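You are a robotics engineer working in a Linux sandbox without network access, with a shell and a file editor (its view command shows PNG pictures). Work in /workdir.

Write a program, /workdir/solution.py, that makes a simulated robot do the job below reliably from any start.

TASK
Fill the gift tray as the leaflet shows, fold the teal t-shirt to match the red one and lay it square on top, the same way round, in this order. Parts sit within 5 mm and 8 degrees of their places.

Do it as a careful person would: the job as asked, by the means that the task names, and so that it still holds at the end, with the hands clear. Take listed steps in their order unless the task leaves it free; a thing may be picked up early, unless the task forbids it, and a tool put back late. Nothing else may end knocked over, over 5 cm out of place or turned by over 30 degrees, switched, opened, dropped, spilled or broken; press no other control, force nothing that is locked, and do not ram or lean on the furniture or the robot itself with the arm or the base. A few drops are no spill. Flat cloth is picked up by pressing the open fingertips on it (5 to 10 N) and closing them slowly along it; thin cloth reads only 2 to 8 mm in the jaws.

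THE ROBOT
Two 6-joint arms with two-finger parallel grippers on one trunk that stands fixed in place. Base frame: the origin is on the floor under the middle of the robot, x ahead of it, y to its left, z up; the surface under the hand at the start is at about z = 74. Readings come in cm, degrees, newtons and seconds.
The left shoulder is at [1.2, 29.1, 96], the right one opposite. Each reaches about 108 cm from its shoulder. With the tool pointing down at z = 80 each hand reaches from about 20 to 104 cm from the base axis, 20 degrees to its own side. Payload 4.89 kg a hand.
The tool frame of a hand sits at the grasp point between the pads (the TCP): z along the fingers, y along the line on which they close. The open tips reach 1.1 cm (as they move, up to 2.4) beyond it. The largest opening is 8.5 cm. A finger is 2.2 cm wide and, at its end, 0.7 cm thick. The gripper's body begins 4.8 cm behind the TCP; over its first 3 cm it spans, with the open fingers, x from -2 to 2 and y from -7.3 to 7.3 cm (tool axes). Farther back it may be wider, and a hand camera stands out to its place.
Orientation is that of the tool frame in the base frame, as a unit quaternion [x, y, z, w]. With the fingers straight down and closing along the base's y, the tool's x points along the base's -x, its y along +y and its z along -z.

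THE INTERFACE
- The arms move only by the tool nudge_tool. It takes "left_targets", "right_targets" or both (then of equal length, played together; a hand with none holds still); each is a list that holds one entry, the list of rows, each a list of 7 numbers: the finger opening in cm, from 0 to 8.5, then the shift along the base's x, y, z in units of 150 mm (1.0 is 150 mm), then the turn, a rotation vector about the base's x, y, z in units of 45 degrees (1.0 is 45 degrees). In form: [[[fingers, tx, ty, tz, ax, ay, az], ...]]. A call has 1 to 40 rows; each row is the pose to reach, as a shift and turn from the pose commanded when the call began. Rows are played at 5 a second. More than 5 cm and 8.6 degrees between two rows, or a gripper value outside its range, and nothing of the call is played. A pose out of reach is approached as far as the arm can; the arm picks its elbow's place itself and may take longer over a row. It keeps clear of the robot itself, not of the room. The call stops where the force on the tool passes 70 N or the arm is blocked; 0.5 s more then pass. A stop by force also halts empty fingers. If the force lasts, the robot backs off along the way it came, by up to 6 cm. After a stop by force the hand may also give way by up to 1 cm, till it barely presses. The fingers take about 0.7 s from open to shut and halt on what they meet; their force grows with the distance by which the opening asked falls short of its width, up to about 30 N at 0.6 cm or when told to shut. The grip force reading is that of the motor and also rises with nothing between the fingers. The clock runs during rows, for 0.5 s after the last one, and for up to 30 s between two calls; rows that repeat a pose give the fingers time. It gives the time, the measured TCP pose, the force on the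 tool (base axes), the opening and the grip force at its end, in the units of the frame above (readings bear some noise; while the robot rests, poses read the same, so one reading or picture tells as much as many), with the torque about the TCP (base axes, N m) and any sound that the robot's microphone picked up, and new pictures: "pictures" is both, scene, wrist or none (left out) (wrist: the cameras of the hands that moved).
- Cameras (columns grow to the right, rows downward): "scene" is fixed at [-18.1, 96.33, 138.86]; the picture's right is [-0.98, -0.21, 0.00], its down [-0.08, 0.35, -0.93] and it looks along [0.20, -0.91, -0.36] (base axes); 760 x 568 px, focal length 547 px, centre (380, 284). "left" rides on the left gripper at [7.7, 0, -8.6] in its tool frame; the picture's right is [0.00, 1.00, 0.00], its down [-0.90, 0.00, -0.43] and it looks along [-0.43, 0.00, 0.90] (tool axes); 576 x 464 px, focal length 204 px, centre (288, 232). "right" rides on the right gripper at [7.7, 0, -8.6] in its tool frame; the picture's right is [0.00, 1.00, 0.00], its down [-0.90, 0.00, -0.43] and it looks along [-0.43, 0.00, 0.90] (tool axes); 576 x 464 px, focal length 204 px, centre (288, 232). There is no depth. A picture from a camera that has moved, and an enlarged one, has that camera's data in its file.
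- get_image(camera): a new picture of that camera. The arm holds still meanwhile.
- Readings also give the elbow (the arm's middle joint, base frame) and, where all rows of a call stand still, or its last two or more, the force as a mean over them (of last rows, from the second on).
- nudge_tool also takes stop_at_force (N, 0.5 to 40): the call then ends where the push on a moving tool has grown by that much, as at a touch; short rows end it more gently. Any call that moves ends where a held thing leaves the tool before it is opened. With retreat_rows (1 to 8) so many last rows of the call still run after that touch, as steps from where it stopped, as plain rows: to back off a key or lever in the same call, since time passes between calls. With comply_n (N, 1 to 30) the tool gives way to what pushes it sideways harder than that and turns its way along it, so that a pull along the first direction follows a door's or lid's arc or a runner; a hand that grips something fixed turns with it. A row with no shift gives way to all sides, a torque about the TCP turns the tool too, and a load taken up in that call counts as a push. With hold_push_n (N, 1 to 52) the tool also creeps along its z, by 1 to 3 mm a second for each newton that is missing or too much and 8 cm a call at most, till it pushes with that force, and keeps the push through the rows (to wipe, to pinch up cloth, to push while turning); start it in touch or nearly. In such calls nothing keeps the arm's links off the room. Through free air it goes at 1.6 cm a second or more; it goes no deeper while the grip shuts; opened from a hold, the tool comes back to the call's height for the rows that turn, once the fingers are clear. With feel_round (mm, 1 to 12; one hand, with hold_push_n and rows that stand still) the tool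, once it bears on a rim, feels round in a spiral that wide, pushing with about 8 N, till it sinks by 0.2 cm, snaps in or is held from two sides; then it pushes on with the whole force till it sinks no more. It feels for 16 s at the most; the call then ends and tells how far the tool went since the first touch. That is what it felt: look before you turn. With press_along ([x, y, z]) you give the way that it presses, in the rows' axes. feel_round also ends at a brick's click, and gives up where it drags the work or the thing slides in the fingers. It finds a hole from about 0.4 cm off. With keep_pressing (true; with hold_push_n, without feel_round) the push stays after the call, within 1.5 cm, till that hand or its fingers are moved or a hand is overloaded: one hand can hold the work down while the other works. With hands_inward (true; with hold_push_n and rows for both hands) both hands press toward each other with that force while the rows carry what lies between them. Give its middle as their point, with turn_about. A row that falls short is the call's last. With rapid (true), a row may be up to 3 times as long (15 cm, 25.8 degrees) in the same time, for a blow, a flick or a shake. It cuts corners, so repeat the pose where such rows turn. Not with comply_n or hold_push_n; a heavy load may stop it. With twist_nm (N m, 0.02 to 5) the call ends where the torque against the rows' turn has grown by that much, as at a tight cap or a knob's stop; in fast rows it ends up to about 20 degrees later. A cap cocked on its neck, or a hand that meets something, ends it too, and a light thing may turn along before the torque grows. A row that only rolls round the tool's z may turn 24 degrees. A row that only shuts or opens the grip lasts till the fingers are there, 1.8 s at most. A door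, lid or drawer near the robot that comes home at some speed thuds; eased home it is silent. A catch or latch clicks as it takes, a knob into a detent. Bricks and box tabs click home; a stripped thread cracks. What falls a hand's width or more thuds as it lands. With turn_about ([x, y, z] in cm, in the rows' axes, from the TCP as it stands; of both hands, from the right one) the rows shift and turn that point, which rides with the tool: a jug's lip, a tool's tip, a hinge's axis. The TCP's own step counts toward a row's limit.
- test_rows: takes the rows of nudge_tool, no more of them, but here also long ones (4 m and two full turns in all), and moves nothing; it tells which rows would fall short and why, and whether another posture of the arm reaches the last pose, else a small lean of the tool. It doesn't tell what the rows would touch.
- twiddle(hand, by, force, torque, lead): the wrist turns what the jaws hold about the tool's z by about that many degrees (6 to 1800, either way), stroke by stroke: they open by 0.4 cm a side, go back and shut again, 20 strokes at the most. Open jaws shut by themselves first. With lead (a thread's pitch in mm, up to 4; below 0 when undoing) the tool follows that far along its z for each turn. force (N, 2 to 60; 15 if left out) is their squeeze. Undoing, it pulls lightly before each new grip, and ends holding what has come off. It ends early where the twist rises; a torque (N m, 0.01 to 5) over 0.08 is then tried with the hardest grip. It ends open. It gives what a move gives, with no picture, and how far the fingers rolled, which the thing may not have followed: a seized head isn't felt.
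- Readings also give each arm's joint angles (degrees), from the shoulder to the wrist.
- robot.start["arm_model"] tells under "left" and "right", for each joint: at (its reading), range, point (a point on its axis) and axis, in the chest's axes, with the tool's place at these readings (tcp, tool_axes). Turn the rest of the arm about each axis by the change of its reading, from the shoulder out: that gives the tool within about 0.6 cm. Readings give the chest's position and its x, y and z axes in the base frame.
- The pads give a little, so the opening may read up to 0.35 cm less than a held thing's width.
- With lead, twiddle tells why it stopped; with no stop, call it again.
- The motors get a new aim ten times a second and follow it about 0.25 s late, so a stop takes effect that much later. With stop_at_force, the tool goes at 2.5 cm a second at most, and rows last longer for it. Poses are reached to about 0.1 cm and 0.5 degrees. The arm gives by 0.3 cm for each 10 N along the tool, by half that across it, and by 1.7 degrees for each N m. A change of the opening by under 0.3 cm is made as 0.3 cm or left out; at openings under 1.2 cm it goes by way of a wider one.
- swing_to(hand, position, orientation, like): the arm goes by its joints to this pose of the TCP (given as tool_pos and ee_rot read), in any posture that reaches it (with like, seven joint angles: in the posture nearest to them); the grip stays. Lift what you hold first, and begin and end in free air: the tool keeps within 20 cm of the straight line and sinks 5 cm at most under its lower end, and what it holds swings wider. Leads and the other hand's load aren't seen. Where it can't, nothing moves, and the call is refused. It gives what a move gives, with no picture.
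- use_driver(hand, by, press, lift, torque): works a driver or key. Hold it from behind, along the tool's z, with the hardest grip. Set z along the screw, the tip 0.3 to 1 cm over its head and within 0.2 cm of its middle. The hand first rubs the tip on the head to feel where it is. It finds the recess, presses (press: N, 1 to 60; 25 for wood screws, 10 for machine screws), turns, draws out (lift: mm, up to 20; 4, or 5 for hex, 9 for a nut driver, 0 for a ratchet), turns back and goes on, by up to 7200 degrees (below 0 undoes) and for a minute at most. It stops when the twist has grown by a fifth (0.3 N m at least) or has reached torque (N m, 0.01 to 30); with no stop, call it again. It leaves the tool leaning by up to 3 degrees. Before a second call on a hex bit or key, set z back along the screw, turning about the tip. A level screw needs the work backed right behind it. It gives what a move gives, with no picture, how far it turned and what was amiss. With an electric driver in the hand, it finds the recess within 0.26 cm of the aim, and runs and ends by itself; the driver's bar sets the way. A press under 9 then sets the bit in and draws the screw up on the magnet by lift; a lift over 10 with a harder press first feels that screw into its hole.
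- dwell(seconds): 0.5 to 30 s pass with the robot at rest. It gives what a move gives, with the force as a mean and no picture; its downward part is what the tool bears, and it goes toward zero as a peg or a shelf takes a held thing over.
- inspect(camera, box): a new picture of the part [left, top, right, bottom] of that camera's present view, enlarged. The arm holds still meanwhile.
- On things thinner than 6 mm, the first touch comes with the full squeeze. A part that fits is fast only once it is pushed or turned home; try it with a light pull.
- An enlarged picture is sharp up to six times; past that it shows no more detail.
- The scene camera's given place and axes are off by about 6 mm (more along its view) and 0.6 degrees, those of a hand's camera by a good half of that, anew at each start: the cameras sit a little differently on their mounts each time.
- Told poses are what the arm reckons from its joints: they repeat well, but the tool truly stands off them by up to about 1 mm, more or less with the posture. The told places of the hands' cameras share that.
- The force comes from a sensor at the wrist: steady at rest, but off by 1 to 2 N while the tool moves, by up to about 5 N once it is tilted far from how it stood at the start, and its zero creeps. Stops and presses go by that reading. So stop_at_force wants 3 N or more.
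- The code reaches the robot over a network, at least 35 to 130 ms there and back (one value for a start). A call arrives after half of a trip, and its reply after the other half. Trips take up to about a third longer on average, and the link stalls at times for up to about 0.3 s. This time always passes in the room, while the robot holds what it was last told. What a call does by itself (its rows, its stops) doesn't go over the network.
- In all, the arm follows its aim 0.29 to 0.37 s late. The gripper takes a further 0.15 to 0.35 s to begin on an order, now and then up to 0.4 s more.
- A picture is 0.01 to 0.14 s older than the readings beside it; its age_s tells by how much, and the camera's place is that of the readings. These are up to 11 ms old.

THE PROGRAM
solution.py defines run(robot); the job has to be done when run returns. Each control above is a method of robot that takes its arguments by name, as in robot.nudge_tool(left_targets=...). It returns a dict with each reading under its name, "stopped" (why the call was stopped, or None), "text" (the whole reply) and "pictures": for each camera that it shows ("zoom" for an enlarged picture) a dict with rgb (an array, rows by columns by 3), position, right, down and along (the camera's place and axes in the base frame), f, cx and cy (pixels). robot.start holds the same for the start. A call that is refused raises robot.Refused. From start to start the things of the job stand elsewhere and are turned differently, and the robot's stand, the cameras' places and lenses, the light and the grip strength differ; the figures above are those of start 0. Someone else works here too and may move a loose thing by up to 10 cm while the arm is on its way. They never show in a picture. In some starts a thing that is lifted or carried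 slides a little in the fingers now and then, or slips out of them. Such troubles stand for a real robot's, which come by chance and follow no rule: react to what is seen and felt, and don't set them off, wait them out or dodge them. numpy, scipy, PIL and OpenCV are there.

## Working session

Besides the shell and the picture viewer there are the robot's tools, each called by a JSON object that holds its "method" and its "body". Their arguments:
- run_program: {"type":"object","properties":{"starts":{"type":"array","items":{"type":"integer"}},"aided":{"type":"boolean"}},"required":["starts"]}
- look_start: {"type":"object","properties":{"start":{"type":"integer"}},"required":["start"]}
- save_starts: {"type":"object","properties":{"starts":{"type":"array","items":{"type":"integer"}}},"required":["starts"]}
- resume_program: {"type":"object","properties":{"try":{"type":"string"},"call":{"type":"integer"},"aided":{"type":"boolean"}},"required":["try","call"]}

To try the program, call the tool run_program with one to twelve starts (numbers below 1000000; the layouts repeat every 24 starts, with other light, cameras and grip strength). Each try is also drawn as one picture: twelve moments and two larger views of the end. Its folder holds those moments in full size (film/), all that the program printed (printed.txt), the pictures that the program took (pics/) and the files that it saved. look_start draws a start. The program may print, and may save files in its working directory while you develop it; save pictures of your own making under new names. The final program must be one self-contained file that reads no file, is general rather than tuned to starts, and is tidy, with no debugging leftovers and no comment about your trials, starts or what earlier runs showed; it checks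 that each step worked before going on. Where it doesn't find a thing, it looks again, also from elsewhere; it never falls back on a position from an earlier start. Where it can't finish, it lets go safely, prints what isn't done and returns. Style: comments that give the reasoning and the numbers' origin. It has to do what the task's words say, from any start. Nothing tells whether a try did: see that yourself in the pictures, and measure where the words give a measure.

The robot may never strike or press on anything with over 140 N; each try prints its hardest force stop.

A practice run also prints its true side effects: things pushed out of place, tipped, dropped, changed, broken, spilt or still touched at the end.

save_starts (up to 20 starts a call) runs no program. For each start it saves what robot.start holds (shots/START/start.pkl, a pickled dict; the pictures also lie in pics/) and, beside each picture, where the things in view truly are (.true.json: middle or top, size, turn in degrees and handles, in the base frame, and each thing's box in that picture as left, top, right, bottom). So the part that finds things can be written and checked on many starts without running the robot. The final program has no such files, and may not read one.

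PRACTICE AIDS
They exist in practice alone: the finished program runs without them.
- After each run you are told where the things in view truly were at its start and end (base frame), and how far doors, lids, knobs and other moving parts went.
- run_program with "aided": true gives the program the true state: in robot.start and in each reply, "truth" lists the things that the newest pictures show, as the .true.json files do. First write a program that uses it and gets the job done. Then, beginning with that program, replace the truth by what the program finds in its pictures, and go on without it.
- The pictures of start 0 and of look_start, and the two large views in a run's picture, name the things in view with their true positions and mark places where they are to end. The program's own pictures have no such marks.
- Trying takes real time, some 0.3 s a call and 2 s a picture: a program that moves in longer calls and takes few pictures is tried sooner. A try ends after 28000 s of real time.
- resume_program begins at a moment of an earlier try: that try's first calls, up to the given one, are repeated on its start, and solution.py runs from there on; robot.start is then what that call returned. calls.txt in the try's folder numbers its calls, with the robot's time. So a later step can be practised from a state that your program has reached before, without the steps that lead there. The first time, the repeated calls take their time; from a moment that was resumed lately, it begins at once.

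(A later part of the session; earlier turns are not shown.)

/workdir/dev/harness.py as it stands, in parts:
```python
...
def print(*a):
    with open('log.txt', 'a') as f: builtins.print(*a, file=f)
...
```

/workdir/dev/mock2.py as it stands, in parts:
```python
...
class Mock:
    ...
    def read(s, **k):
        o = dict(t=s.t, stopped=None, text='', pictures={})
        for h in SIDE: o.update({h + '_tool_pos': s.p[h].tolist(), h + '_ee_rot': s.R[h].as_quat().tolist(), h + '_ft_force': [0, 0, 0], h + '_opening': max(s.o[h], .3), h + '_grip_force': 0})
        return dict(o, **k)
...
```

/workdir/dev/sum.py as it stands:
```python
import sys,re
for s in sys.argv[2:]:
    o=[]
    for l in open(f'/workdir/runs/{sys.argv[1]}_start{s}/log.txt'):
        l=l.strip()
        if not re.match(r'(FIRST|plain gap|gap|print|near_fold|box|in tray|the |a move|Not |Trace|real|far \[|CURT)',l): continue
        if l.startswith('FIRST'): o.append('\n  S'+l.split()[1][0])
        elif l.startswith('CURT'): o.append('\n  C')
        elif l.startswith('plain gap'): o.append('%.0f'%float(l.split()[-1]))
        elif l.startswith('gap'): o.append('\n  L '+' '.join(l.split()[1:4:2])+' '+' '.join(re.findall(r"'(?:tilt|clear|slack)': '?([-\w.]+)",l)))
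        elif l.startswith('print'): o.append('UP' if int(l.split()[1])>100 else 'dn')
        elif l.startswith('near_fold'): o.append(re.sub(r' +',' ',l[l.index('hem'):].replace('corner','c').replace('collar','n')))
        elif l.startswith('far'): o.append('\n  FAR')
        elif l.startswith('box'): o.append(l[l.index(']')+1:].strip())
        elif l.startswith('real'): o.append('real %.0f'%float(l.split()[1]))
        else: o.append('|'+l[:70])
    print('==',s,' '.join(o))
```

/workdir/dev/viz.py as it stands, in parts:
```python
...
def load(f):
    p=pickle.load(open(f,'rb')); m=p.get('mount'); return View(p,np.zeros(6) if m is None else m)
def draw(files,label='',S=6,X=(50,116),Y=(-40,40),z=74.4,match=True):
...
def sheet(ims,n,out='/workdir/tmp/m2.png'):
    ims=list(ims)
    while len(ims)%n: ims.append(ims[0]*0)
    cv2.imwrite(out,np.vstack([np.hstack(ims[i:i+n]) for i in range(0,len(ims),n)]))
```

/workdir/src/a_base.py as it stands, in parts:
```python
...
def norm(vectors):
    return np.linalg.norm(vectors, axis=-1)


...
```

```bash
cd /workdir; cat dev/ends.py; python3 dev/ends.py 022 24 28 30 31 34; python3 dev/sum.py 022 24 25 26 27 28 30 31 32 33 34 | cut -c1-200
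```

```text
import sys,re
exec(open('/workdir/dev/viz.py').read())
# for each folding attempt: flat shirt, strip, parcel, in tray
run=sys.argv[1]; ims=[]; S=6
for s in sys.argv[2:]:
    D=f'/workdir/runs/{run}_start{s}/'; fs=[]; row=None; nbox=0
    for l in open(D+'log.txt'):
        if '_scan_r' in l: fs.append(D+l.split()[-1]+'.pkl')
        if l.startswith('FILLED'): e=float(re.search(r'\] ([\d.]+) \[',l)[1])
        if l.startswith('far ['):
            while len(ims)%4: ims.append(ims[-1]*0)
            ims.append(draw(fs[-2:],f'{s}',S=S,X=(e-3,e+37),Y=(-24,30),match=False)); nbox=0
        if l.startswith('box'):
            nbox+=1
            if nbox in (1,2): ims.append(draw(fs[-2:],l[l.index(']')+1:-1],S=S,X=(e-3,e+37),Y=(-24,30),match=False))
        if 'check_pile_rz' in l or 'peek_rz' in l:
            p=pickle.load(open(D+l.split()[-1]+'.pkl','rb')); ims.append(cv2.resize(p['rgb'][...,::-1],ims[-1].shape[1::-1]))
            T={t['name']:t for t in p['truth']}; t=T['teal t-shirt']; tr=T['card gift tray']; fr=np.array([*tr['centre'][:2],tr['yaw']+90])
            print(s,'corners',(local(np.array(t['corners'])[:,:2],fr)-PILE_MIDDLE).tolist().__repr__()[:0],(local(np.array(t['corners'])[:,:2],fr)-PILE_MIDDLE).ravel(),'neck',local(t['neck'][:2],fr)-PILE_MIDDLE,'top',t['top_z'],t['lies_open'])
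sheet(ims,4)
24 corners  [-10.7   9.4 -10.4  -9.9  10.1 -10.4  10.8   8.9] neck [12.2 -1.8] top 79.8 0.32
28 corners  [ -9.3   8.9 -10.7  -9.   12.4  -6.8  10.7   8.5] neck [11.4  1.6] top 79.9 0.3
30 corners  [-10.5   8.2 -10.6  -9.8  10.8 -10.7  10.1   9. ] neck [11.6 -1.5] top 79.9 0.31
31 corners  [-11.2  -9.   11.3  -9.7  10.3   8.1 -10.1   8.3] neck [11.5 -1.7] top 80.0 0.29
34 corners  [-11.2  -9.7  10.4  -9.5  10.9   7.5 -10.    9.6] neck [11.7 -2.4] top 79.9 0.31
== 24 
  Sr 45 47 49 
  Sr 52 
  L 36.4 31.4 7 6 3 dn hem 0.97 c 1.0 n 0.92 [ 0.73 -1.2 ] half 9.5 skew 0.4 0.4 0.1875 
  FAR [42.58 20.09] 0.925 [23.24 20.26] 0.923 [23.29 20.39] 0.914 [24.54 21.4 ] 0.93 |the fold is not neat 
  Sr 45 46 41 |Not done: dev time limit real 4177
== 25 
  Sr 36 36 39 
  Sr 43 49 
  Sr 48 47 50 
  L 34.3 29.9 6.5 4 3 dn hem 0.9 c 0.73 n 0.0 [ 0. -0.3] half 1.3 skew 8.7 8.5 0.0 
  L 35.4 31.4 2 6 3 UP hem 0.7 c 0.99 n 0.91 [ 0.13 -1.56] half 9.2 skew 3.8 0.7 55.4375 
  L 34.9 32.1 2 6 1.5 dn hem 1.0 c 1.0 n 0.94 [ 0.72 -2.46] half 9.1 skew 4.3 0.4 0.0 
  L 35.0 32.9 2 6 1.5 UP hem 0.89 c 0.69 n 0.92 [ 0.07 -1.3 ] half 8.4 skew 3.3 0.6 48.375 |Not done: dev time limit real 4276
== 26 
  Sr 36 36 36 
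  Sl |a move was cut short 
  Sr 49 
  Sr 46 43 46 
  Sl 47 46 50 |Not done: dev time limit real 4432
== 27 
  Sr 37 40 42 
  Sr 44 45 43 
  Sr 47 46 44 
  Sl |a move was cut short 
  Sr 39 45 46 |Not done: dev time limit real 4494
== 28 
  Sr 36 35 36 
  Sr 41 42 51 
  Sr 51 
  L 33.7 27.8 7 1 3 dn hem 0.98 c 1.0 n 0.95 [ 1.79 -0.61] half 7.6 skew 3.1 1.1 0.0 
  FAR [43.48 18.93] 0.893 [22.71 18.81] 0.907 [22.8  18.67] 0.908 [24.95 20.52] 0.869 |the fold is not neat |Not done: dev time limit real 4095
== 30 
  Sr 36 38 39 
  Sr 46 44 43 
  Sr 50 
  L 35.7 31.4 6.5 1 3 dn hem 0.9 c 0.93 n 0.84 [ 0.8 -1.56] half 7.3 skew 3.7 0.6 0.4375 
  L 37.3 33.2 7 6 3 UP hem 0.91 c 0.74 n 1.0 [-0.04 -0.62] half 7.3 skew 5.9 0.5 34.125 
  L 36.3 33.7 7 1 3 dn hem 0.94 c 0.75 n 0.66 [ 1.11 -1.39] half 9.9 skew 3.2 0.5 0.125 
  L 36.0 33.7 7 1 1.5 UP hem 0.94 c 0.77 n 0.97 [ 0.11 -1.26] half 9.3 skew 2.9 0.2 32.6875 
  L 35.7 32.8 7 6 1.5 dn hem 0.97 c 0.86 n 0.99 [ 0.36 -1.62] half 9.6 skew 2.1 0.7 0.0 
  FAR [43.77 19.81] 0.938 [23.16 20.07] 0.935 [23.13 20.15] 0.936 [23.3  21.24] 0.956 |the fold is not neat |Not done: dev time limit real 4774
== 31 
  Sr 36 36 45 
  Sr 46 40 47 
  Sr 46 48 48 
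  Sr 52 
  L 34.0 30.9 7 1 1.5 dn hem 0.93 c 1.0 n 0.85 [ 1.47 -1.07] half 8.6 skew 1.3 0.5 0.0 
  FAR [43.6  18.23] 0.918 [23.25 18.39] 0.904 [23.2  18.54] 0.899 [24.42 19.97] 0.926 |in tray [ 0.03 -0.82] -0.0 off [0.79 1.35] print 58.75 real 4664
== 32 
  Sr |the way to the cloth was blocked 
  Sr 41 42 39 
  Sr 48 51 
  L 34.4 30.4 6.5 1 3 dn hem 0.24 c 0.0 n 0.35 [ 1.12 -0.09] half 6.5 skew 1.3 1.6 0.0 
  Sr 51 
  Sr 46 45 48 |Not done: dev time limit real 4069
== 33 
  Sr 35 39 44 
  Sl 48 48 46 
  Sr 51 
  L 27.9 23.3 6.5 1 3 UP hem 0.0 c 0.0 n 1.0 [ 0.32 -1.37] half 46.1 skew -111.7 51.6 10.8125 
  Sr 47 51 |the cloth is not in the fingers 
  Sr 48 50 |Not done: dev time limit real 4649
== 34 
  Sr 36 38 39 
  Sr 46 45 49 
  Sr 53 
  L 35.3 31.9 2 6 3 dn hem 1.0 c 1.0 n 0.79 [ 1.67 -0.96] half 8.9 skew 1.6 1.4 0.0 
  L 37.2 33.2 2 1 3 UP hem 0.94 c 0.8 n 0.97 [-0.31 -0.68] half 8.8 skew 4.3 0.2 53.3125 
  L 35.1 32.8 2 1 3 dn hem 1.0 c 1.0 n 0.88 [ 0.46 -0.92] half 9.9 skew 2.6 0.7 0.0 
  FAR [43.99 20.6 ] 0.917 [23.37 20.27] 0.909 [23.47 20.19] 0.907 [24.14 21.3 ] 0.92 |the fold is not neat |Not done: dev time limit real 4398
```

```bash
cd /workdir; cat dev/scans.py dev/trail.py dev/viz.py dev/decide.py; python3 dev/scans.py 022 6 24 25 26 27 28 30 31
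```

```text
import sys
exec(open('/workdir/dev/viz.py').read())
run=sys.argv[1]; n=int(sys.argv[2]); ims=[]
for s in sys.argv[3:]:
    fs=sorted(glob.glob(f'/workdir/runs/{run}_start{s}/*_scan_r.pkl')); row=[]
    for a,b in list(zip(fs[::2],fs[1::2]))[1:n+1]: row.append(draw([a,b],f'{s}:{a.split("/")[-1][:3]}',S=3.4,X=(54,110),Y=(-40,40)))
    ims+=row+[row[0]*0]*(n-len(row))
sheet(ims,n)
import sys,re
exec(open('/workdir/dev/viz.py').read())
run=sys.argv[1]; ims=[]; N=int(sys.argv[2])
for s in sys.argv[3:]:
    L=open(f'/workdir/runs/{run}_start{s}/log.txt').read().split('\n')
    for i,l in enumerate(L):
        if 'pic' in l and 'lowest_corner' in l:
            f=f'/workdir/runs/{run}_start{s}/'+l.split()[-1]+'.pkl'; h='r' if f.endswith('_r.pkl') else 'l'
            nxt=[x for x in L[i+1:i+9]]
            pin=[x for x in nxt if x.split(' ')[3:4] and x.split(' ')[3].startswith('pinch<lowest')]
            gap=[x for x in nxt if x.startswith('plain gap')]
            sd=1 if h=='r' else -1
            X=(62,98); Y=(-24,34) if sd>0 else (-34,24); S=4.6
            im=draw([f],f'{s}:{f.split("/")[-1][:3]} '+(gap[0][10:14] if gap else '-'),S=S,X=X,Y=Y,match=False)
            if len(pin)>1:
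                p=eval(re.search(r'\[.*?\]',pin[1])[0]); cv2.circle(im,(int((Y[1]-p[1])*S),int((X[1]-p[0])*S)),4,(0,0,255),1)
                cv2.putText(im,re.search(r' o\S+',pin[1])[0],(3,28),0,.4,(0,0,200),1)
            ims.append(im)
sheet(ims[:N],7)
import pickle,glob,time,sys
exec(''.join(open('/workdir/src/'+f).read() for f in ('a_base.py','b_tray.py','d_shirt.py')))
np.set_printoptions(precision=1,suppress=True,linewidth=200)
def load(f):
    p=pickle.load(open(f,'rb')); m=p.get('mount'); return View(p,np.zeros(6) if m is None else m)
def draw(files,label='',S=6,X=(50,116),Y=(-40,40),z=74.4,match=True):
    V=[load(f) for f in files]; G=at_height(np.stack(np.meshgrid(np.arange(X[1],X[0],-1/S),np.arange(Y[1],Y[0],-1/S),indexing='ij'),-1),z)
    ims=np.array([v.sample(v.rgb,G) for v in V]); ok=np.array([v.sample(v.mask('teal')*255,G)>127 for v in V])*1000+(ims.sum(-1)>120)*100-np.arange(len(V))[:,None,None]
    im=np.take_along_axis(ims,ok.argmax(0)[None,...,None],0)[0][...,::-1].copy()
    im=np.clip(im*(200/np.percentile(im,80)),0,255).astype(np.uint8)
    px=lambda p:(int((Y[1]-p[1])*S),int((X[1]-p[0])*S))
    if match:
      try:
        c=Cloth(V); fr,fit=c.match(); label+=f' a{c.area:.0f} m{fit.sum():.0f} pr{c.print.sum()*CELL**2:.0f}'
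        for p,w in zip(placed(PATTERN,fr),fit): cv2.circle(im,px(p),1,(0,0,255) if w>.5 else (60,60,60),-1)
        for p,d,q in c.corners(): cv2.circle(im,px(p),5,(255,0,255),1); cv2.putText(im,f'{q*9.9:.0f}',px(p-2.5*unit(d)),0,.4,(160,0,160),1)
      except GiveUp: pass
    for t in V[0].picture.get('truth') or []:
        if t['name']=='teal t-shirt':
            for n,p in zip('ABSTN',t['own_corners']+[t['neck']]): cv2.putText(im,n,px(p),0,.45,(0,255,255),1)
    cv2.putText(im,label,(3,13),0,.45,(0,0,0),3); cv2.putText(im,label,(3,13),0,.45,(255,255,255),1); return im
def sheet(ims,n,out='/workdir/tmp/m2.png'):
    ims=list(ims)
    while len(ims)%n: ims.append(ims[0]*0)
    cv2.imwrite(out,np.vstack([np.hstack(ims[i:i+n]) for i in range(0,len(ims),n)]))
import re
exec(open('/workdir/dev/mock2.py').read().split("def trial")[0]); VERB=False
v=open('/workdir/dev/viz.py').read().split('\n'); exec('\n'.join([v[0]]+v[3:]))
run=sys.argv[1]; ims=[]; S=3.4; X=(54,108); Y=(-36,36)
for s in sys.argv[2:]:
    L=open(f'/workdir/runs/{run}_start{s}/log.txt').read().split('\n'); fs=[]; plain=None
    for l in L:
        if l.startswith('FILLED'): edge=float(re.search(r'\] ([\d.]+) \[',l)[1])
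        if l.startswith('plain gap'): plain=float(l.split()[-1])
        if '_scan_r' in l: fs.append(f'/workdir/runs/{run}_start{s}/'+l.split()[-1]+'.pkl')
        if l.startswith('SIDE') and plain:
            c=Cloth([load(f) for f in fs[-2:]]); fr,fit=c.match()
            if fit.sum()>48:
                m=Mock(); rig=Rig(m); f=Filler(rig); f.table_edge=edge; f.tray=np.array([edge+24,-58,0]); fo=Folder(rig,f)
                g=fit.sum()>52 and fo.side_grips(c,fr,fit)
                if not g:
                    g=[fo.first_grip(c,fr,fit)]
                im=draw(fs[-2:],f'{s} g{plain:.0f}',S=S,X=X,Y=Y)
                for q in g: cv2.circle(im,(int((Y[1]-q.point[1])*S),int((X[1]-q.point[0])*S)),5,(0,0,255) if q.hand=='right' else (255,0,0),-1)
                ims.append(im)
            plain=None
sheet(ims,7)
```

View /workdir/tmp/m2.png

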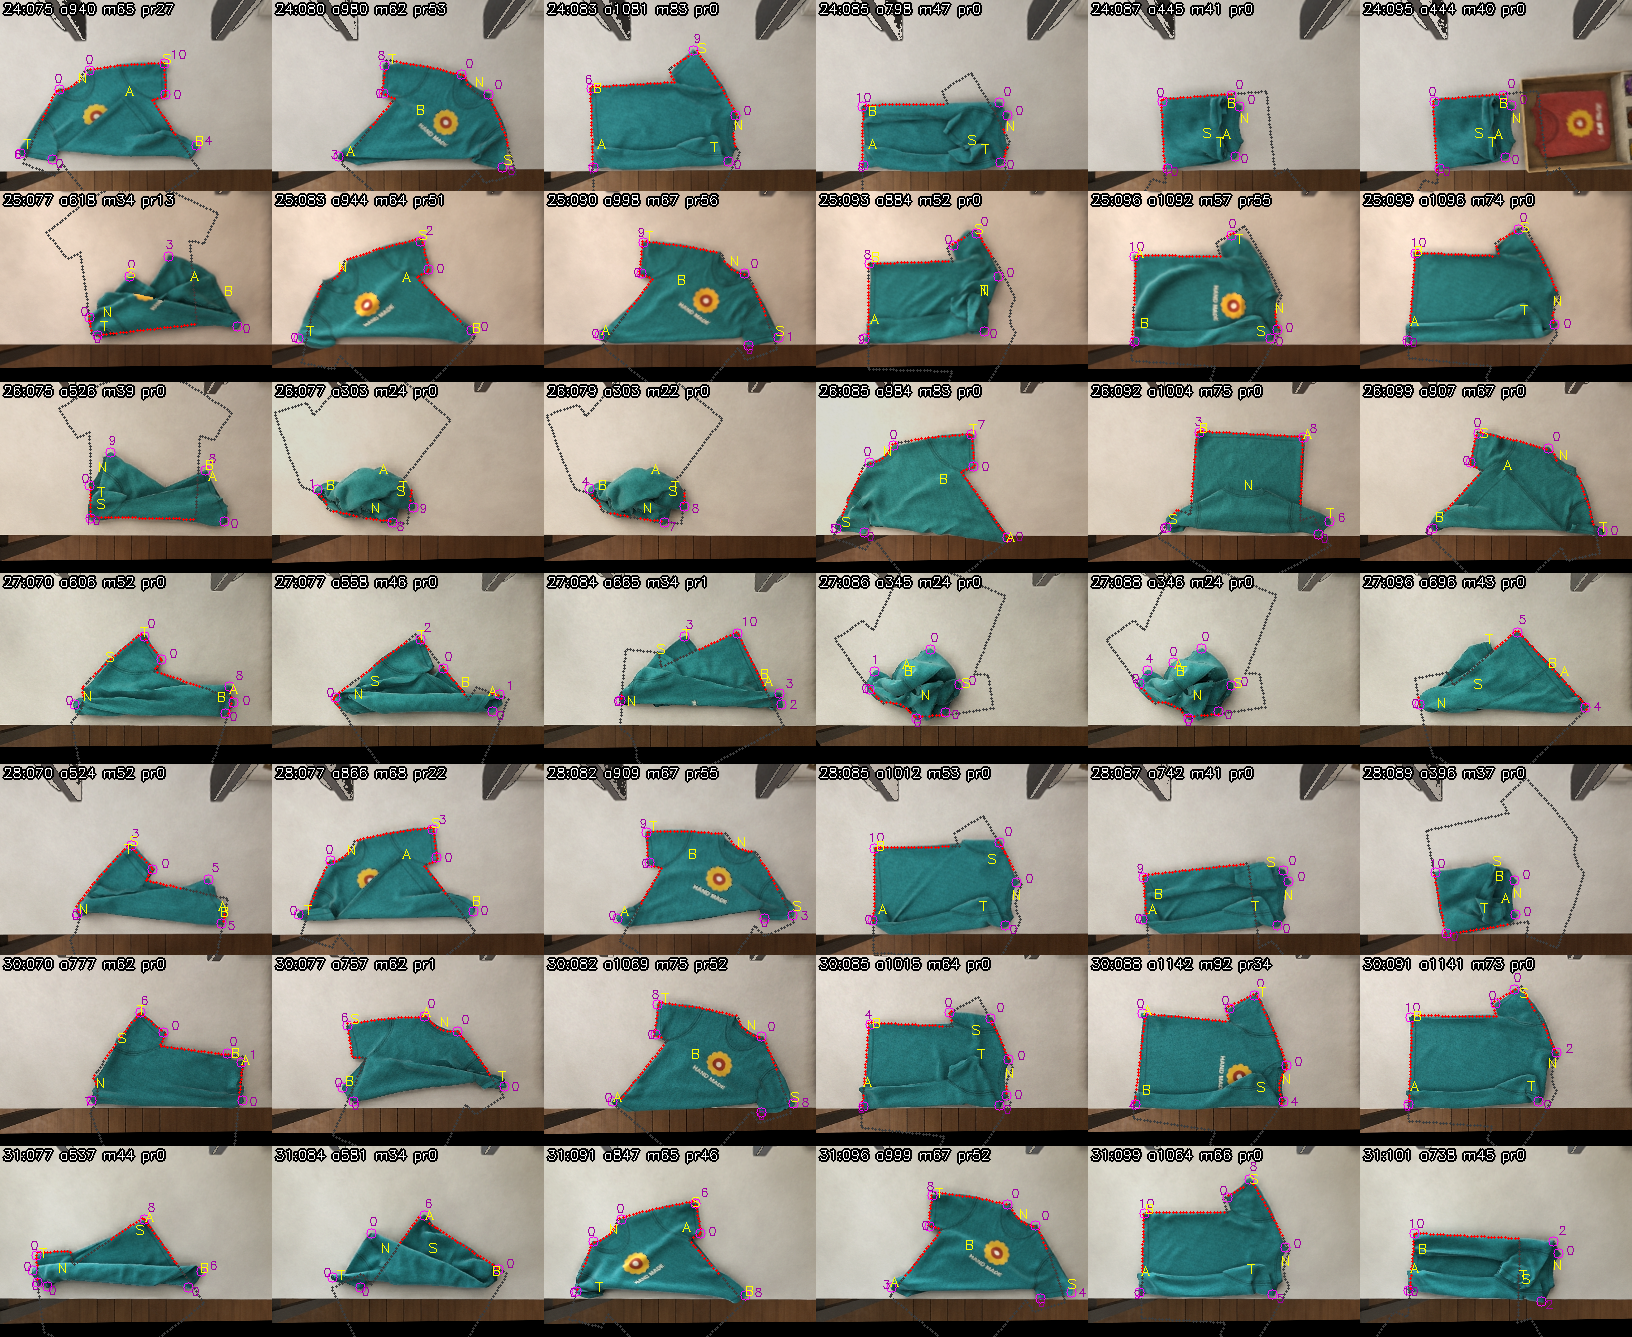

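```bash
cd /workdir; cat dev/p4.py; for s in 12 13 14 15 16 17 18 19 20 21 22 23; do echo -n "$s v$((s%6)): "; grep -hE "^(plain gap|gap|HEAP|FIRST|the )" runs/018_start$s/log.txt | cut -c1-40 | tr '\n' ';' | cut -c1-260; echo; done; python3 - <<'E'
exec(open('/workdir/dev/viz.py').read())
ims=[]
for s in (24,25,26,27,28,30):
    fs=sorted(glob.glob(f'/workdir/runs/022_start{s}/*_scan_r.pkl'))[:2]
    t=[t for t in load(fs[0]).picture['truth'] if t['name']=='teal t-shirt'][0]; c=np.array(t['centre'])
    ims.append(draw(fs,str(s),S=12,X=(c[0]-17,c[0]+17),Y=(c[1]-17,c[1]+17),z=77,match=False)); print({k:v for k,v in t.items() if k!='box'})
sheet(ims,3)
E
```

```text
def run(robot):
    s = which(robot); rng = np.random.default_rng(s); print('START', s)
    VARY['lay_by_side'] = lambda f: OPT.update(tilt=int(rng.choice([2, 9])), extra=float(rng.choice([-0.5, 1.5])))
    OPT.update(land=(1.6, 2.6)[s % 2], slack=(2.2, 3.2)[s % 2])
    first = Folder.first_grip; used = []
    def first_grip(self, cloth):
        if used: return first(self, cloth)
        used.append(1); v = s % 6; mid = cloth.points.mean(0)
        tip = cloth.rim[np.argmin(cloth.rim[:, 0])]
        ext = lambda a: cloth.rim[np.argmax(cloth.rim @ unit(a))]
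        point, inward, closing, floor = [(tip + (4, 1), 0, 90, TABLE + 1.6), (ext(135), -45, -45, TABLE), (ext(90), -90, 90, TABLE),
                                         (ext(-120), 70, 90, TABLE), (tip + (8, 0), 0, 90, TABLE + 4.0), (tip + (4, 2), 0, 90, TABLE + .2)][v]
        print('HEAP', v, point)
        for hand in sorted(SIDE, key=lambda h: radius(h, point)):
            g = self.choices(hand, point, inward, closing, floor=floor)
            if g: return g[0]
        print('HEAP default'); return first(self, cloth)
    Folder.first_grip = first_grip
    rig = Rig(robot); f = Filler(rig); f.fill(); print('FILLED', f.tray.tolist(), f.table_edge, rig.mount['right'].tolist())
    Folder(rig, f).fold()
12 v0: HEAP 0 [ 88.84 -24.5 ];plain gap 44.68452616852256;plain gap 47.02211688625205;plain gap 51.21619917331246;gap 36.5 {'tilt': 9, 'extra': -0.5, 'nea;gap 30.5 {'tilt': 9, 'extra': 1.5, 'near;gap 32.7 {'tilt': 2, 'extra': -0.5, 'nea;the cloth slipped out;plain ga

13 v1: HEAP 1 [ 90.57 -12.36];plain gap 42.39175172286608;plain gap 43.10115422351097;gap 37.6 {'tilt': 9, 'extra': 1.5, 'near;plain gap 46.10198505264073;plain gap 50.53782943879607;gap 36.8 {'tilt': 2, 'extra': 1.5, 'near;gap 33.9 {'tilt': 9, 'extra': -0.5, 'nea;

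14 v2: HEAP 2 [91.78 -9.28];plain gap 38.748017922277825;gap 34.9 {'tilt': 2, 'extra': 1.5, 'near;gap 35.7 {'tilt': 9, 'extra': -0.5, 'nea;the cloth slipped out;plain gap 47.74812739851108;plain gap 47.485488891162255;plain gap 49.351473403298705;gap 29.1 {'tilt': 2,

15 v3: HEAP 3 [ 90.61 -33.3 ];plain gap 30.391575084317786;plain gap 46.83826554401001;gap 48.3 {'tilt': 9, 'extra': 1.5, 'near;gap 34.1 {'tilt': 9, 'extra': 1.5, 'near;gap 35.4 {'tilt': 2, 'extra': -0.5, 'nea;gap 35.6 {'tilt': 2, 'extra': -0.5, 'nea;the far side is 

16 v4: HEAP 4 [ 91.84 -15.  ];the cloth slipped out;plain gap 48.877769559369526;gap 34.4 {'tilt': 9, 'extra': 1.5, 'near;gap 27.3 {'tilt': 9, 'extra': -0.5, 'nea;gap 25.7 {'tilt': 9, 'extra': -0.5, 'nea;plain gap 48.68555322119098;gap 33.6 {'tilt': 9, 'extra': -0.5,

17 v5: HEAP 5 [ 85.36 -20.5 ];plain gap 42.883865738083365;gap 35.7 {'tilt': 9, 'extra': 1.5, 'near;gap 27.1 {'tilt': 2, 'extra': -0.5, 'nea;plain gap 49.135352185166965;gap 34.9 {'tilt': 2, 'extra': 1.5, 'near;gap 32.9 {'tilt': 9, 'extra': -0.5, 'nea;gap 36.1 {'tilt

18 v0: HEAP 0 [ 90.62 -12.  ];plain gap 42.72271435302344;gap 32.8 {'tilt': 9, 'extra': -0.5, 'nea;gap 36.3 {'tilt': 2, 'extra': 1.5, 'near;

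19 v1: HEAP 1 [83.82 -7.31];plain gap 39.305701769434336;gap 36.7 {'tilt': 9, 'extra': -0.5, 'nea;

20 v2: HEAP 2 [ 96.54 -14.95];plain gap 36.289304310714805;gap 35.4 {'tilt': 9, 'extra': -0.5, 'nea;gap 35.4 {'tilt': 2, 'extra': -0.5, 'nea;gap 35.5 {'tilt': 9, 'extra': -0.5, 'nea;gap 33.8 {'tilt': 2, 'extra': 1.5, 'near;plain gap 40.42085240908774;plain gap 39.433

21 v3: HEAP 3 [ 89.09 -27.86];plain gap 51.1746633994317;gap 34.8 {'tilt': 2, 'extra': 1.5, 'near;gap 37.0 {'tilt': 2, 'extra': 1.5, 'near;

22 v4: HEAP 4 [ 91.04 -22.76];plain gap 50.26206958016799;gap 34.6 {'tilt': 9, 'extra': -0.5, 'nea;

23 v5: HEAP 5 [ 93.12 -15.48];plain gap 48.8990743421743;gap 32.8 {'tilt': 2, 'extra': 1.5, 'near;plain gap 50.85107598257221;gap 34.2 {'tilt': 2, 'extra': 1.5, 'near;gap 31.9 {'tilt': 2, 'extra': -0.5, 'nea;

{'name': 'teal t-shirt', 'centre': [90.9, -16.9, 77.0], 'corners': [[88.6, -26.6, 77.5], [100.7, -18.9, 78.9], [88.5, -4.2, 75.8], [80.1, -18.4, 74.2]], 'top_z': 81.8, 'own_corners': [[87.3, -17.3, 74.1], [85.7, -11.6, 74.2], [85.5, -15.8, 76.3], [94.0, -15.5, 74.1]], 'lies_open': 0.21, 'neck': [91.3, -9.7, 74.3]}
{'name': 'teal t-shirt', 'centre': [99.2, -12.5, 77.0], 'corners': [[94.4, -21.3, 77.5], [108.1, -17.1, 78.9], [100.3, 0.3, 75.8], [88.4, -11.1, 74.2]], 'top_z': 81.8, 'own_corners': [[95.6, -11.9, 74.1], [95.6, -6.1, 74.2], [94.3, -10.0, 76.3], [102.6, -12.0, 74.1]], 'lies_open': 0.21, 'neck': [101.5, -5.7, 74.3]}
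{'name': 'teal t-shirt', 'centre': [96.0, -22.2, 77.0], 'corners': [[91.9, -31.3, 77.5], [105.3, -26.1, 78.9], [96.2, -9.3, 75.8], [85.2, -21.6, 74.2]], 'top_z': 81.8, 'own_corners': [[92.4, -21.9, 74.1], [92.0, -16.0, 74.2], [91.0, -20.1, 76.3], [99.4, -21.4, 74.1]], 'lies_open': 0.21, 'neck': [97.9, -15.3, 74.3]}
{'name': 'teal t-shirt', 'centre': [97.4, -18.7, 77.0], 'corners': [[89.6, -24.9, 77.5], [103.8, -26.3, 79.0], [103.2, -7.2, 75.8], [87.9, -13.2, 74.2]], 'top_z': 81.8, 'own_corners': [[94.2, -16.7, 74.1], [96.5, -11.3, 74.2], [93.8, -14.5, 76.3], [100.7, -19.5, 74.1]], 'lies_open': 0.21, 'neck': [102.1, -13.3, 74.3]}
{'name': 'teal t-shirt', 'centre': [92.9, -22.1, 77.0], 'corners': [[88.2, -30.9, 77.5], [101.9, -26.6, 78.9], [93.9, -9.3, 75.8], [82.1, -20.8, 74.2]], 'top_z': 81.8, 'own_corners': [[89.3, -21.5, 74.1], [89.3, -15.7, 74.2], [88.0, -19.7, 76.3], [96.3, -21.6, 74.1]], 'lies_open': 0.21, 'neck': [95.2, -15.3, 74.3]}
{'name': 'teal t-shirt', 'centre': [94.6, -11.1, 77.0], 'corners': [[86.4, -16.7, 77.5], [100.5, -19.2, 78.9], [101.3, -0.2, 75.8], [85.6, -5.0, 74.2]], 'top_z': 81.8, 'own_corners': [[91.6, -8.9, 74.1], [94.3, -3.7, 74.2], [91.4, -6.7, 76.3], [97.8, -12.2, 74.1]], 'lies_open': 0.21, 'neck': [99.7, -6.1, 74.3]}
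```

View /workdir/tmp/m2.png

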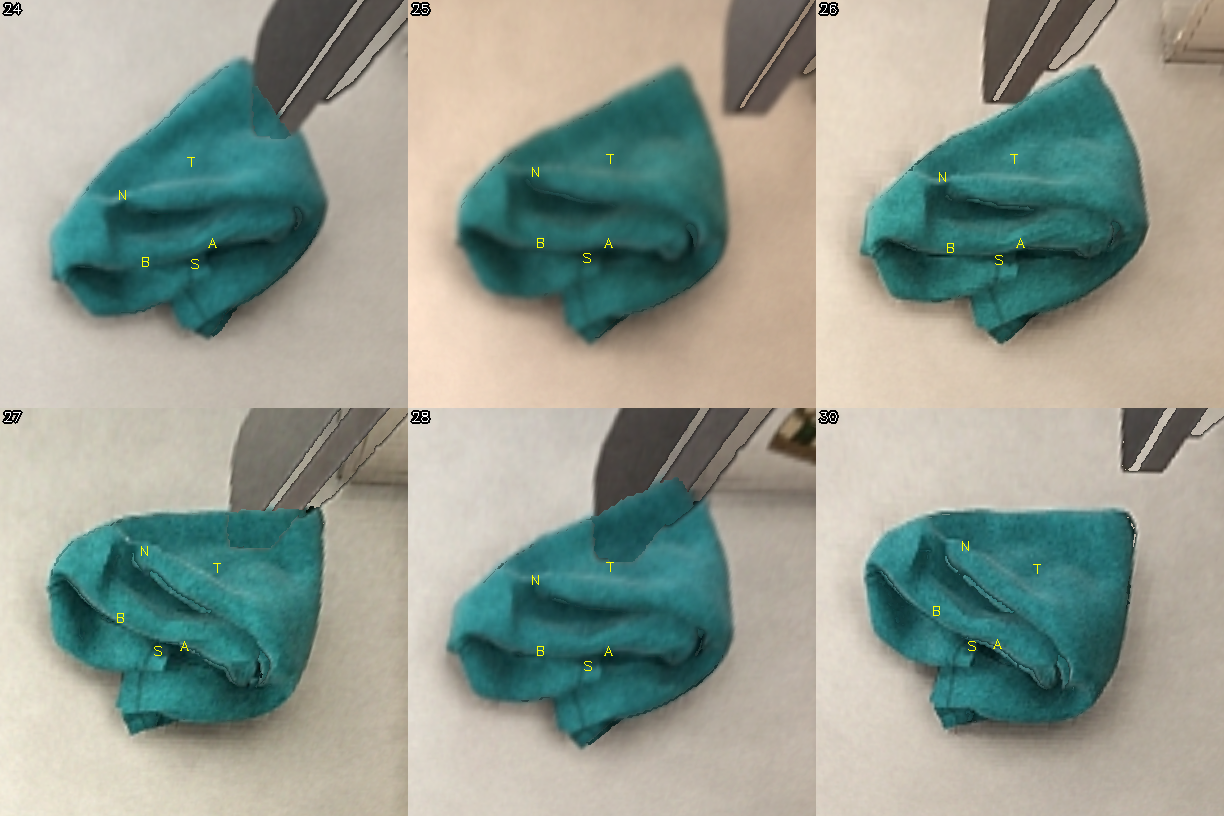

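```bash
cd /workdir; cat > dev/held.py <<'E'
import sys,re,pickle,numpy as np
run=sys.argv[1]
for s in sys.argv[2:]:
    D=f'/workdir/runs/{run}_start{s}/'; L=open(D+'log.txt').read().split('\n'); out=[]
    for i,l in enumerate(L):
        if l.startswith('FIRST'): out.append('\n  ')
        if 'pic' in l and 'lowest_corner' in l:
            p=pickle.load(open(D+l.split()[-1]+'.pkl','rb')); h='left' if l.endswith('_r') else 'right'
            t=[t for t in p['truth'] or [] if t['name']=='teal t-shirt']
            if not t: continue
            P=np.array(t[0]['own_corners']+[t[0]['neck']]); r=p['reading']
            from scipy.spatial.transform import Rotation as R
            tip=np.array(r[h+'_tool_pos'])+R.from_quat(r[h+'_ee_rot']).apply([0,0,1.5])
            nm=lambda q:''.join(f'{n}{d:.0f}' for d,n in sorted(zip(np.linalg.norm(P-q,axis=1),'ABSTN')) if d<9) or '-'
            nxt=L[i+1:i+14]; nxt=nxt[:next((k for k,x in enumerate(nxt) if ' pic ' in x),99)]
            pin=[x for x in nxt if x.split(' ')[3:4] and x.split(' ')[3].startswith('pinch<lowest')]
            gap=[x for x in nxt if x.startswith('plain gap')]
            if len(pin)>1:
                q=np.array(eval(re.search(r'\[.*?\]',pin[1])[0]))-(0,0,2)
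                out.append(f"[{nm(tip)} o{r[h+'_opening']:.2f} > {nm(q)} {re.search(r' o(\S+)',pin[1])[1]} ={gap[0][10:12] if gap else ''}]")
    print(s,' '.join(out))
E
python3 dev/held.py 022 24 25 26 27 28 30 31 32 33 34
```

```text
24 
   [- o0.45 > T2S4 0.33 =] [T1 o0.28 > B1 0.35 =45] [B4 o0.35 > T3 0.25 =46] [T1 o0.25 > B4 0.47 =48] 
   [S0 o0.25 > A3T5 0.2 =52] 
   [B1 o0.47 > N8T9 0.35 =] [N8 o0.33 > B3 0.45 =44] [B1 o0.40 > N6T6 0.45 =45] [N8 o0.40 > B3 0.47 =40]
25 
   [- o0.36 > N3T4S5 0.33 =] [S5T5 o0.33 > - 0.39 =35] [- o0.36 > N1S7T7 0.45 =35] [N4T8 o0.39 > B5 0.33 =39] 
   [B8 o0.27 > T2N6 0.51 =42] [T2 o0.36 > B3 0.27 =48] 
   [S1 o0.24 > A2 0.39 =47] [A4 o0.36 > S4N8 0.33 =46] [S1 o0.33 > A4T7 0.45 =49]
26 
   [- o0.37 > N1T3S4 0.43 =] [T0S2 o0.40 > - 0.37 =35] [A8 o0.37 > S3T3 0.43 =36] [S3T5 o0.37 > A9B9 0.4 =35] 
   
   [- o0.37 > S4 0.53 =] [S0 o0.40 > A4T4 0.28 =48] 
   [T1 o0.25 > S3 0.65 =45] [S1 o0.53 > T3 0.25 =43] [T1 o0.25 > B2S2 0.28 =46] 
   [B0 o0.28 > T8 0.37 =47] [T7 o0.37 > B4 0.37 =46] [B1 o0.37 > T4 0.37 =49]
27 
   [- o0.36 > N2S4T4 0.52 =] [S1T2 o0.47 > - 0.44 =36] [- o0.39 > N4 0.52 =39] [N2 o0.29 > A3B6 0.47 =42] 
   [A2 o0.36 > N3 0.39 =43] [N2 o0.36 > A3 0.44 =44] [A4 o0.36 > N3S5 0.68 =42] 
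   [A7 o0.29 > N4S6T8 1.27 =47] [N1 o0.31 > A4B8 0.39 =45] [- o0.39 > N3S4 0.57 =44] 
   
   [- o0.31 > N5S8 0.6 =] [S8 o0.44 > B3A5 0.39 =38] [A8 o0.31 > S2N5 0.44 =45] [N5 o0.36 > A7 0.36 =46]
28 
   [- o0.35 > N1T3S3 0.55 =] [T1S1 o0.45 > - 0.35 =36] [A8 o0.35 > N3T8S9 0.65 =34] [N3 o0.35 > B2A3 0.4 =36] 
   [B4 o0.35 > N3 0.35 =40] [N2 o0.35 > B4A7 0.33 =42] [B0 o0.33 > T3 0.25 =50] 
   [S1 o0.25 > A3T7 0.28 =51]
30 
   [- o0.45 > N3T3S3 0.45 =] [T1S2 o0.39 > - 0.48 =35] [- o0.39 > N2T5 0.33 =37] [N2 o0.27 > A3B5 0.36 =38] 
   [T1 o0.27 > B2 0.39 =45] [B7 o0.36 > T4 0.51 =43] [T1 o0.48 > B4S9 0.48 =42] 
   [S3 o0.21 > T3A4 0.33 =49]
31 
   [- o0.43 > T2S3N3 0.43 =] [T1S2 o0.35 > B8 0.51 =36] [- o0.43 > N5T9 0.59 =35] [N7 o0.43 > B3A4 0.32 =45] 
   [B1 o0.32 > N6 0.35 =45] [N7 o0.35 > B3A8 0.35 =40] [B2 o0.32 > N2T2 0.24 =47] 
   [B2 o0.32 > T4 0.35 =46] [T5 o0.32 > B3 0.32 =48] [B1 o0.32 > T6 0.32 =47] 
   [S0 o0.24 > A4 0.24 =52]
32 
   
   [- o0.19 > S3N4 0.46 =] [S2N9 o0.34 > B2A4 0.34 =40] [A2 o0.34 > N2S3 0.61 =41] [S2N7 o0.42 > A3B5 0.42 =38] 
   [S6 o0.30 > A5B8 0.61 =48] [A1 o0.27 > S4 0.3 =51] 
   [A2 o0.27 > S4N7 0.46 =50] 
   [T1 o0.23 > B2S5 0.42 =46] [B2 o0.34 > T4 0.3 =44] [T1 o0.27 > B2 0.34 =47]
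33 
   [- o0.36 > T2S4N4 0.33 =] [T2S2 o0.27 > A7 0.39 =35] [A7 o0.39 > N4S8 0.39 =39] [N2 o0.27 > A3B6 0.27 =43] 
   [B2 o0.21 > T7 0.27 =47] [T6 o0.27 > B3 0.33 =47] [B1 o0.33 > T8 0.36 =45] 
   [T1 o0.24 > B3 0.27 =51] 
   [- o0.33 > B3A4 0.48 =46] [A0 o0.24 > S4N9 0.27 =50] 
   [A2 o0.36 > S3 0.27 =] [S1 o0.24 > A3T8 0.27 =47] [A1 o0.27 > S3 0.24 =49]
34 
   [- o0.35 > S3T3N4 0.72 =] [S1T1 o0.65 > B8 0.45 =36] [- o0.40 > T3N5S6 0.47 =37] [T4 o0.40 > B4S7 0.45 =39] 
   [B2 o0.33 > T3 0.4 =46] [T6 o0.35 > B3 0.35 =44] [B1 o0.33 > T4 0.33 =48] 
   [S0 o0.25 > A3 0.25 =52]
```

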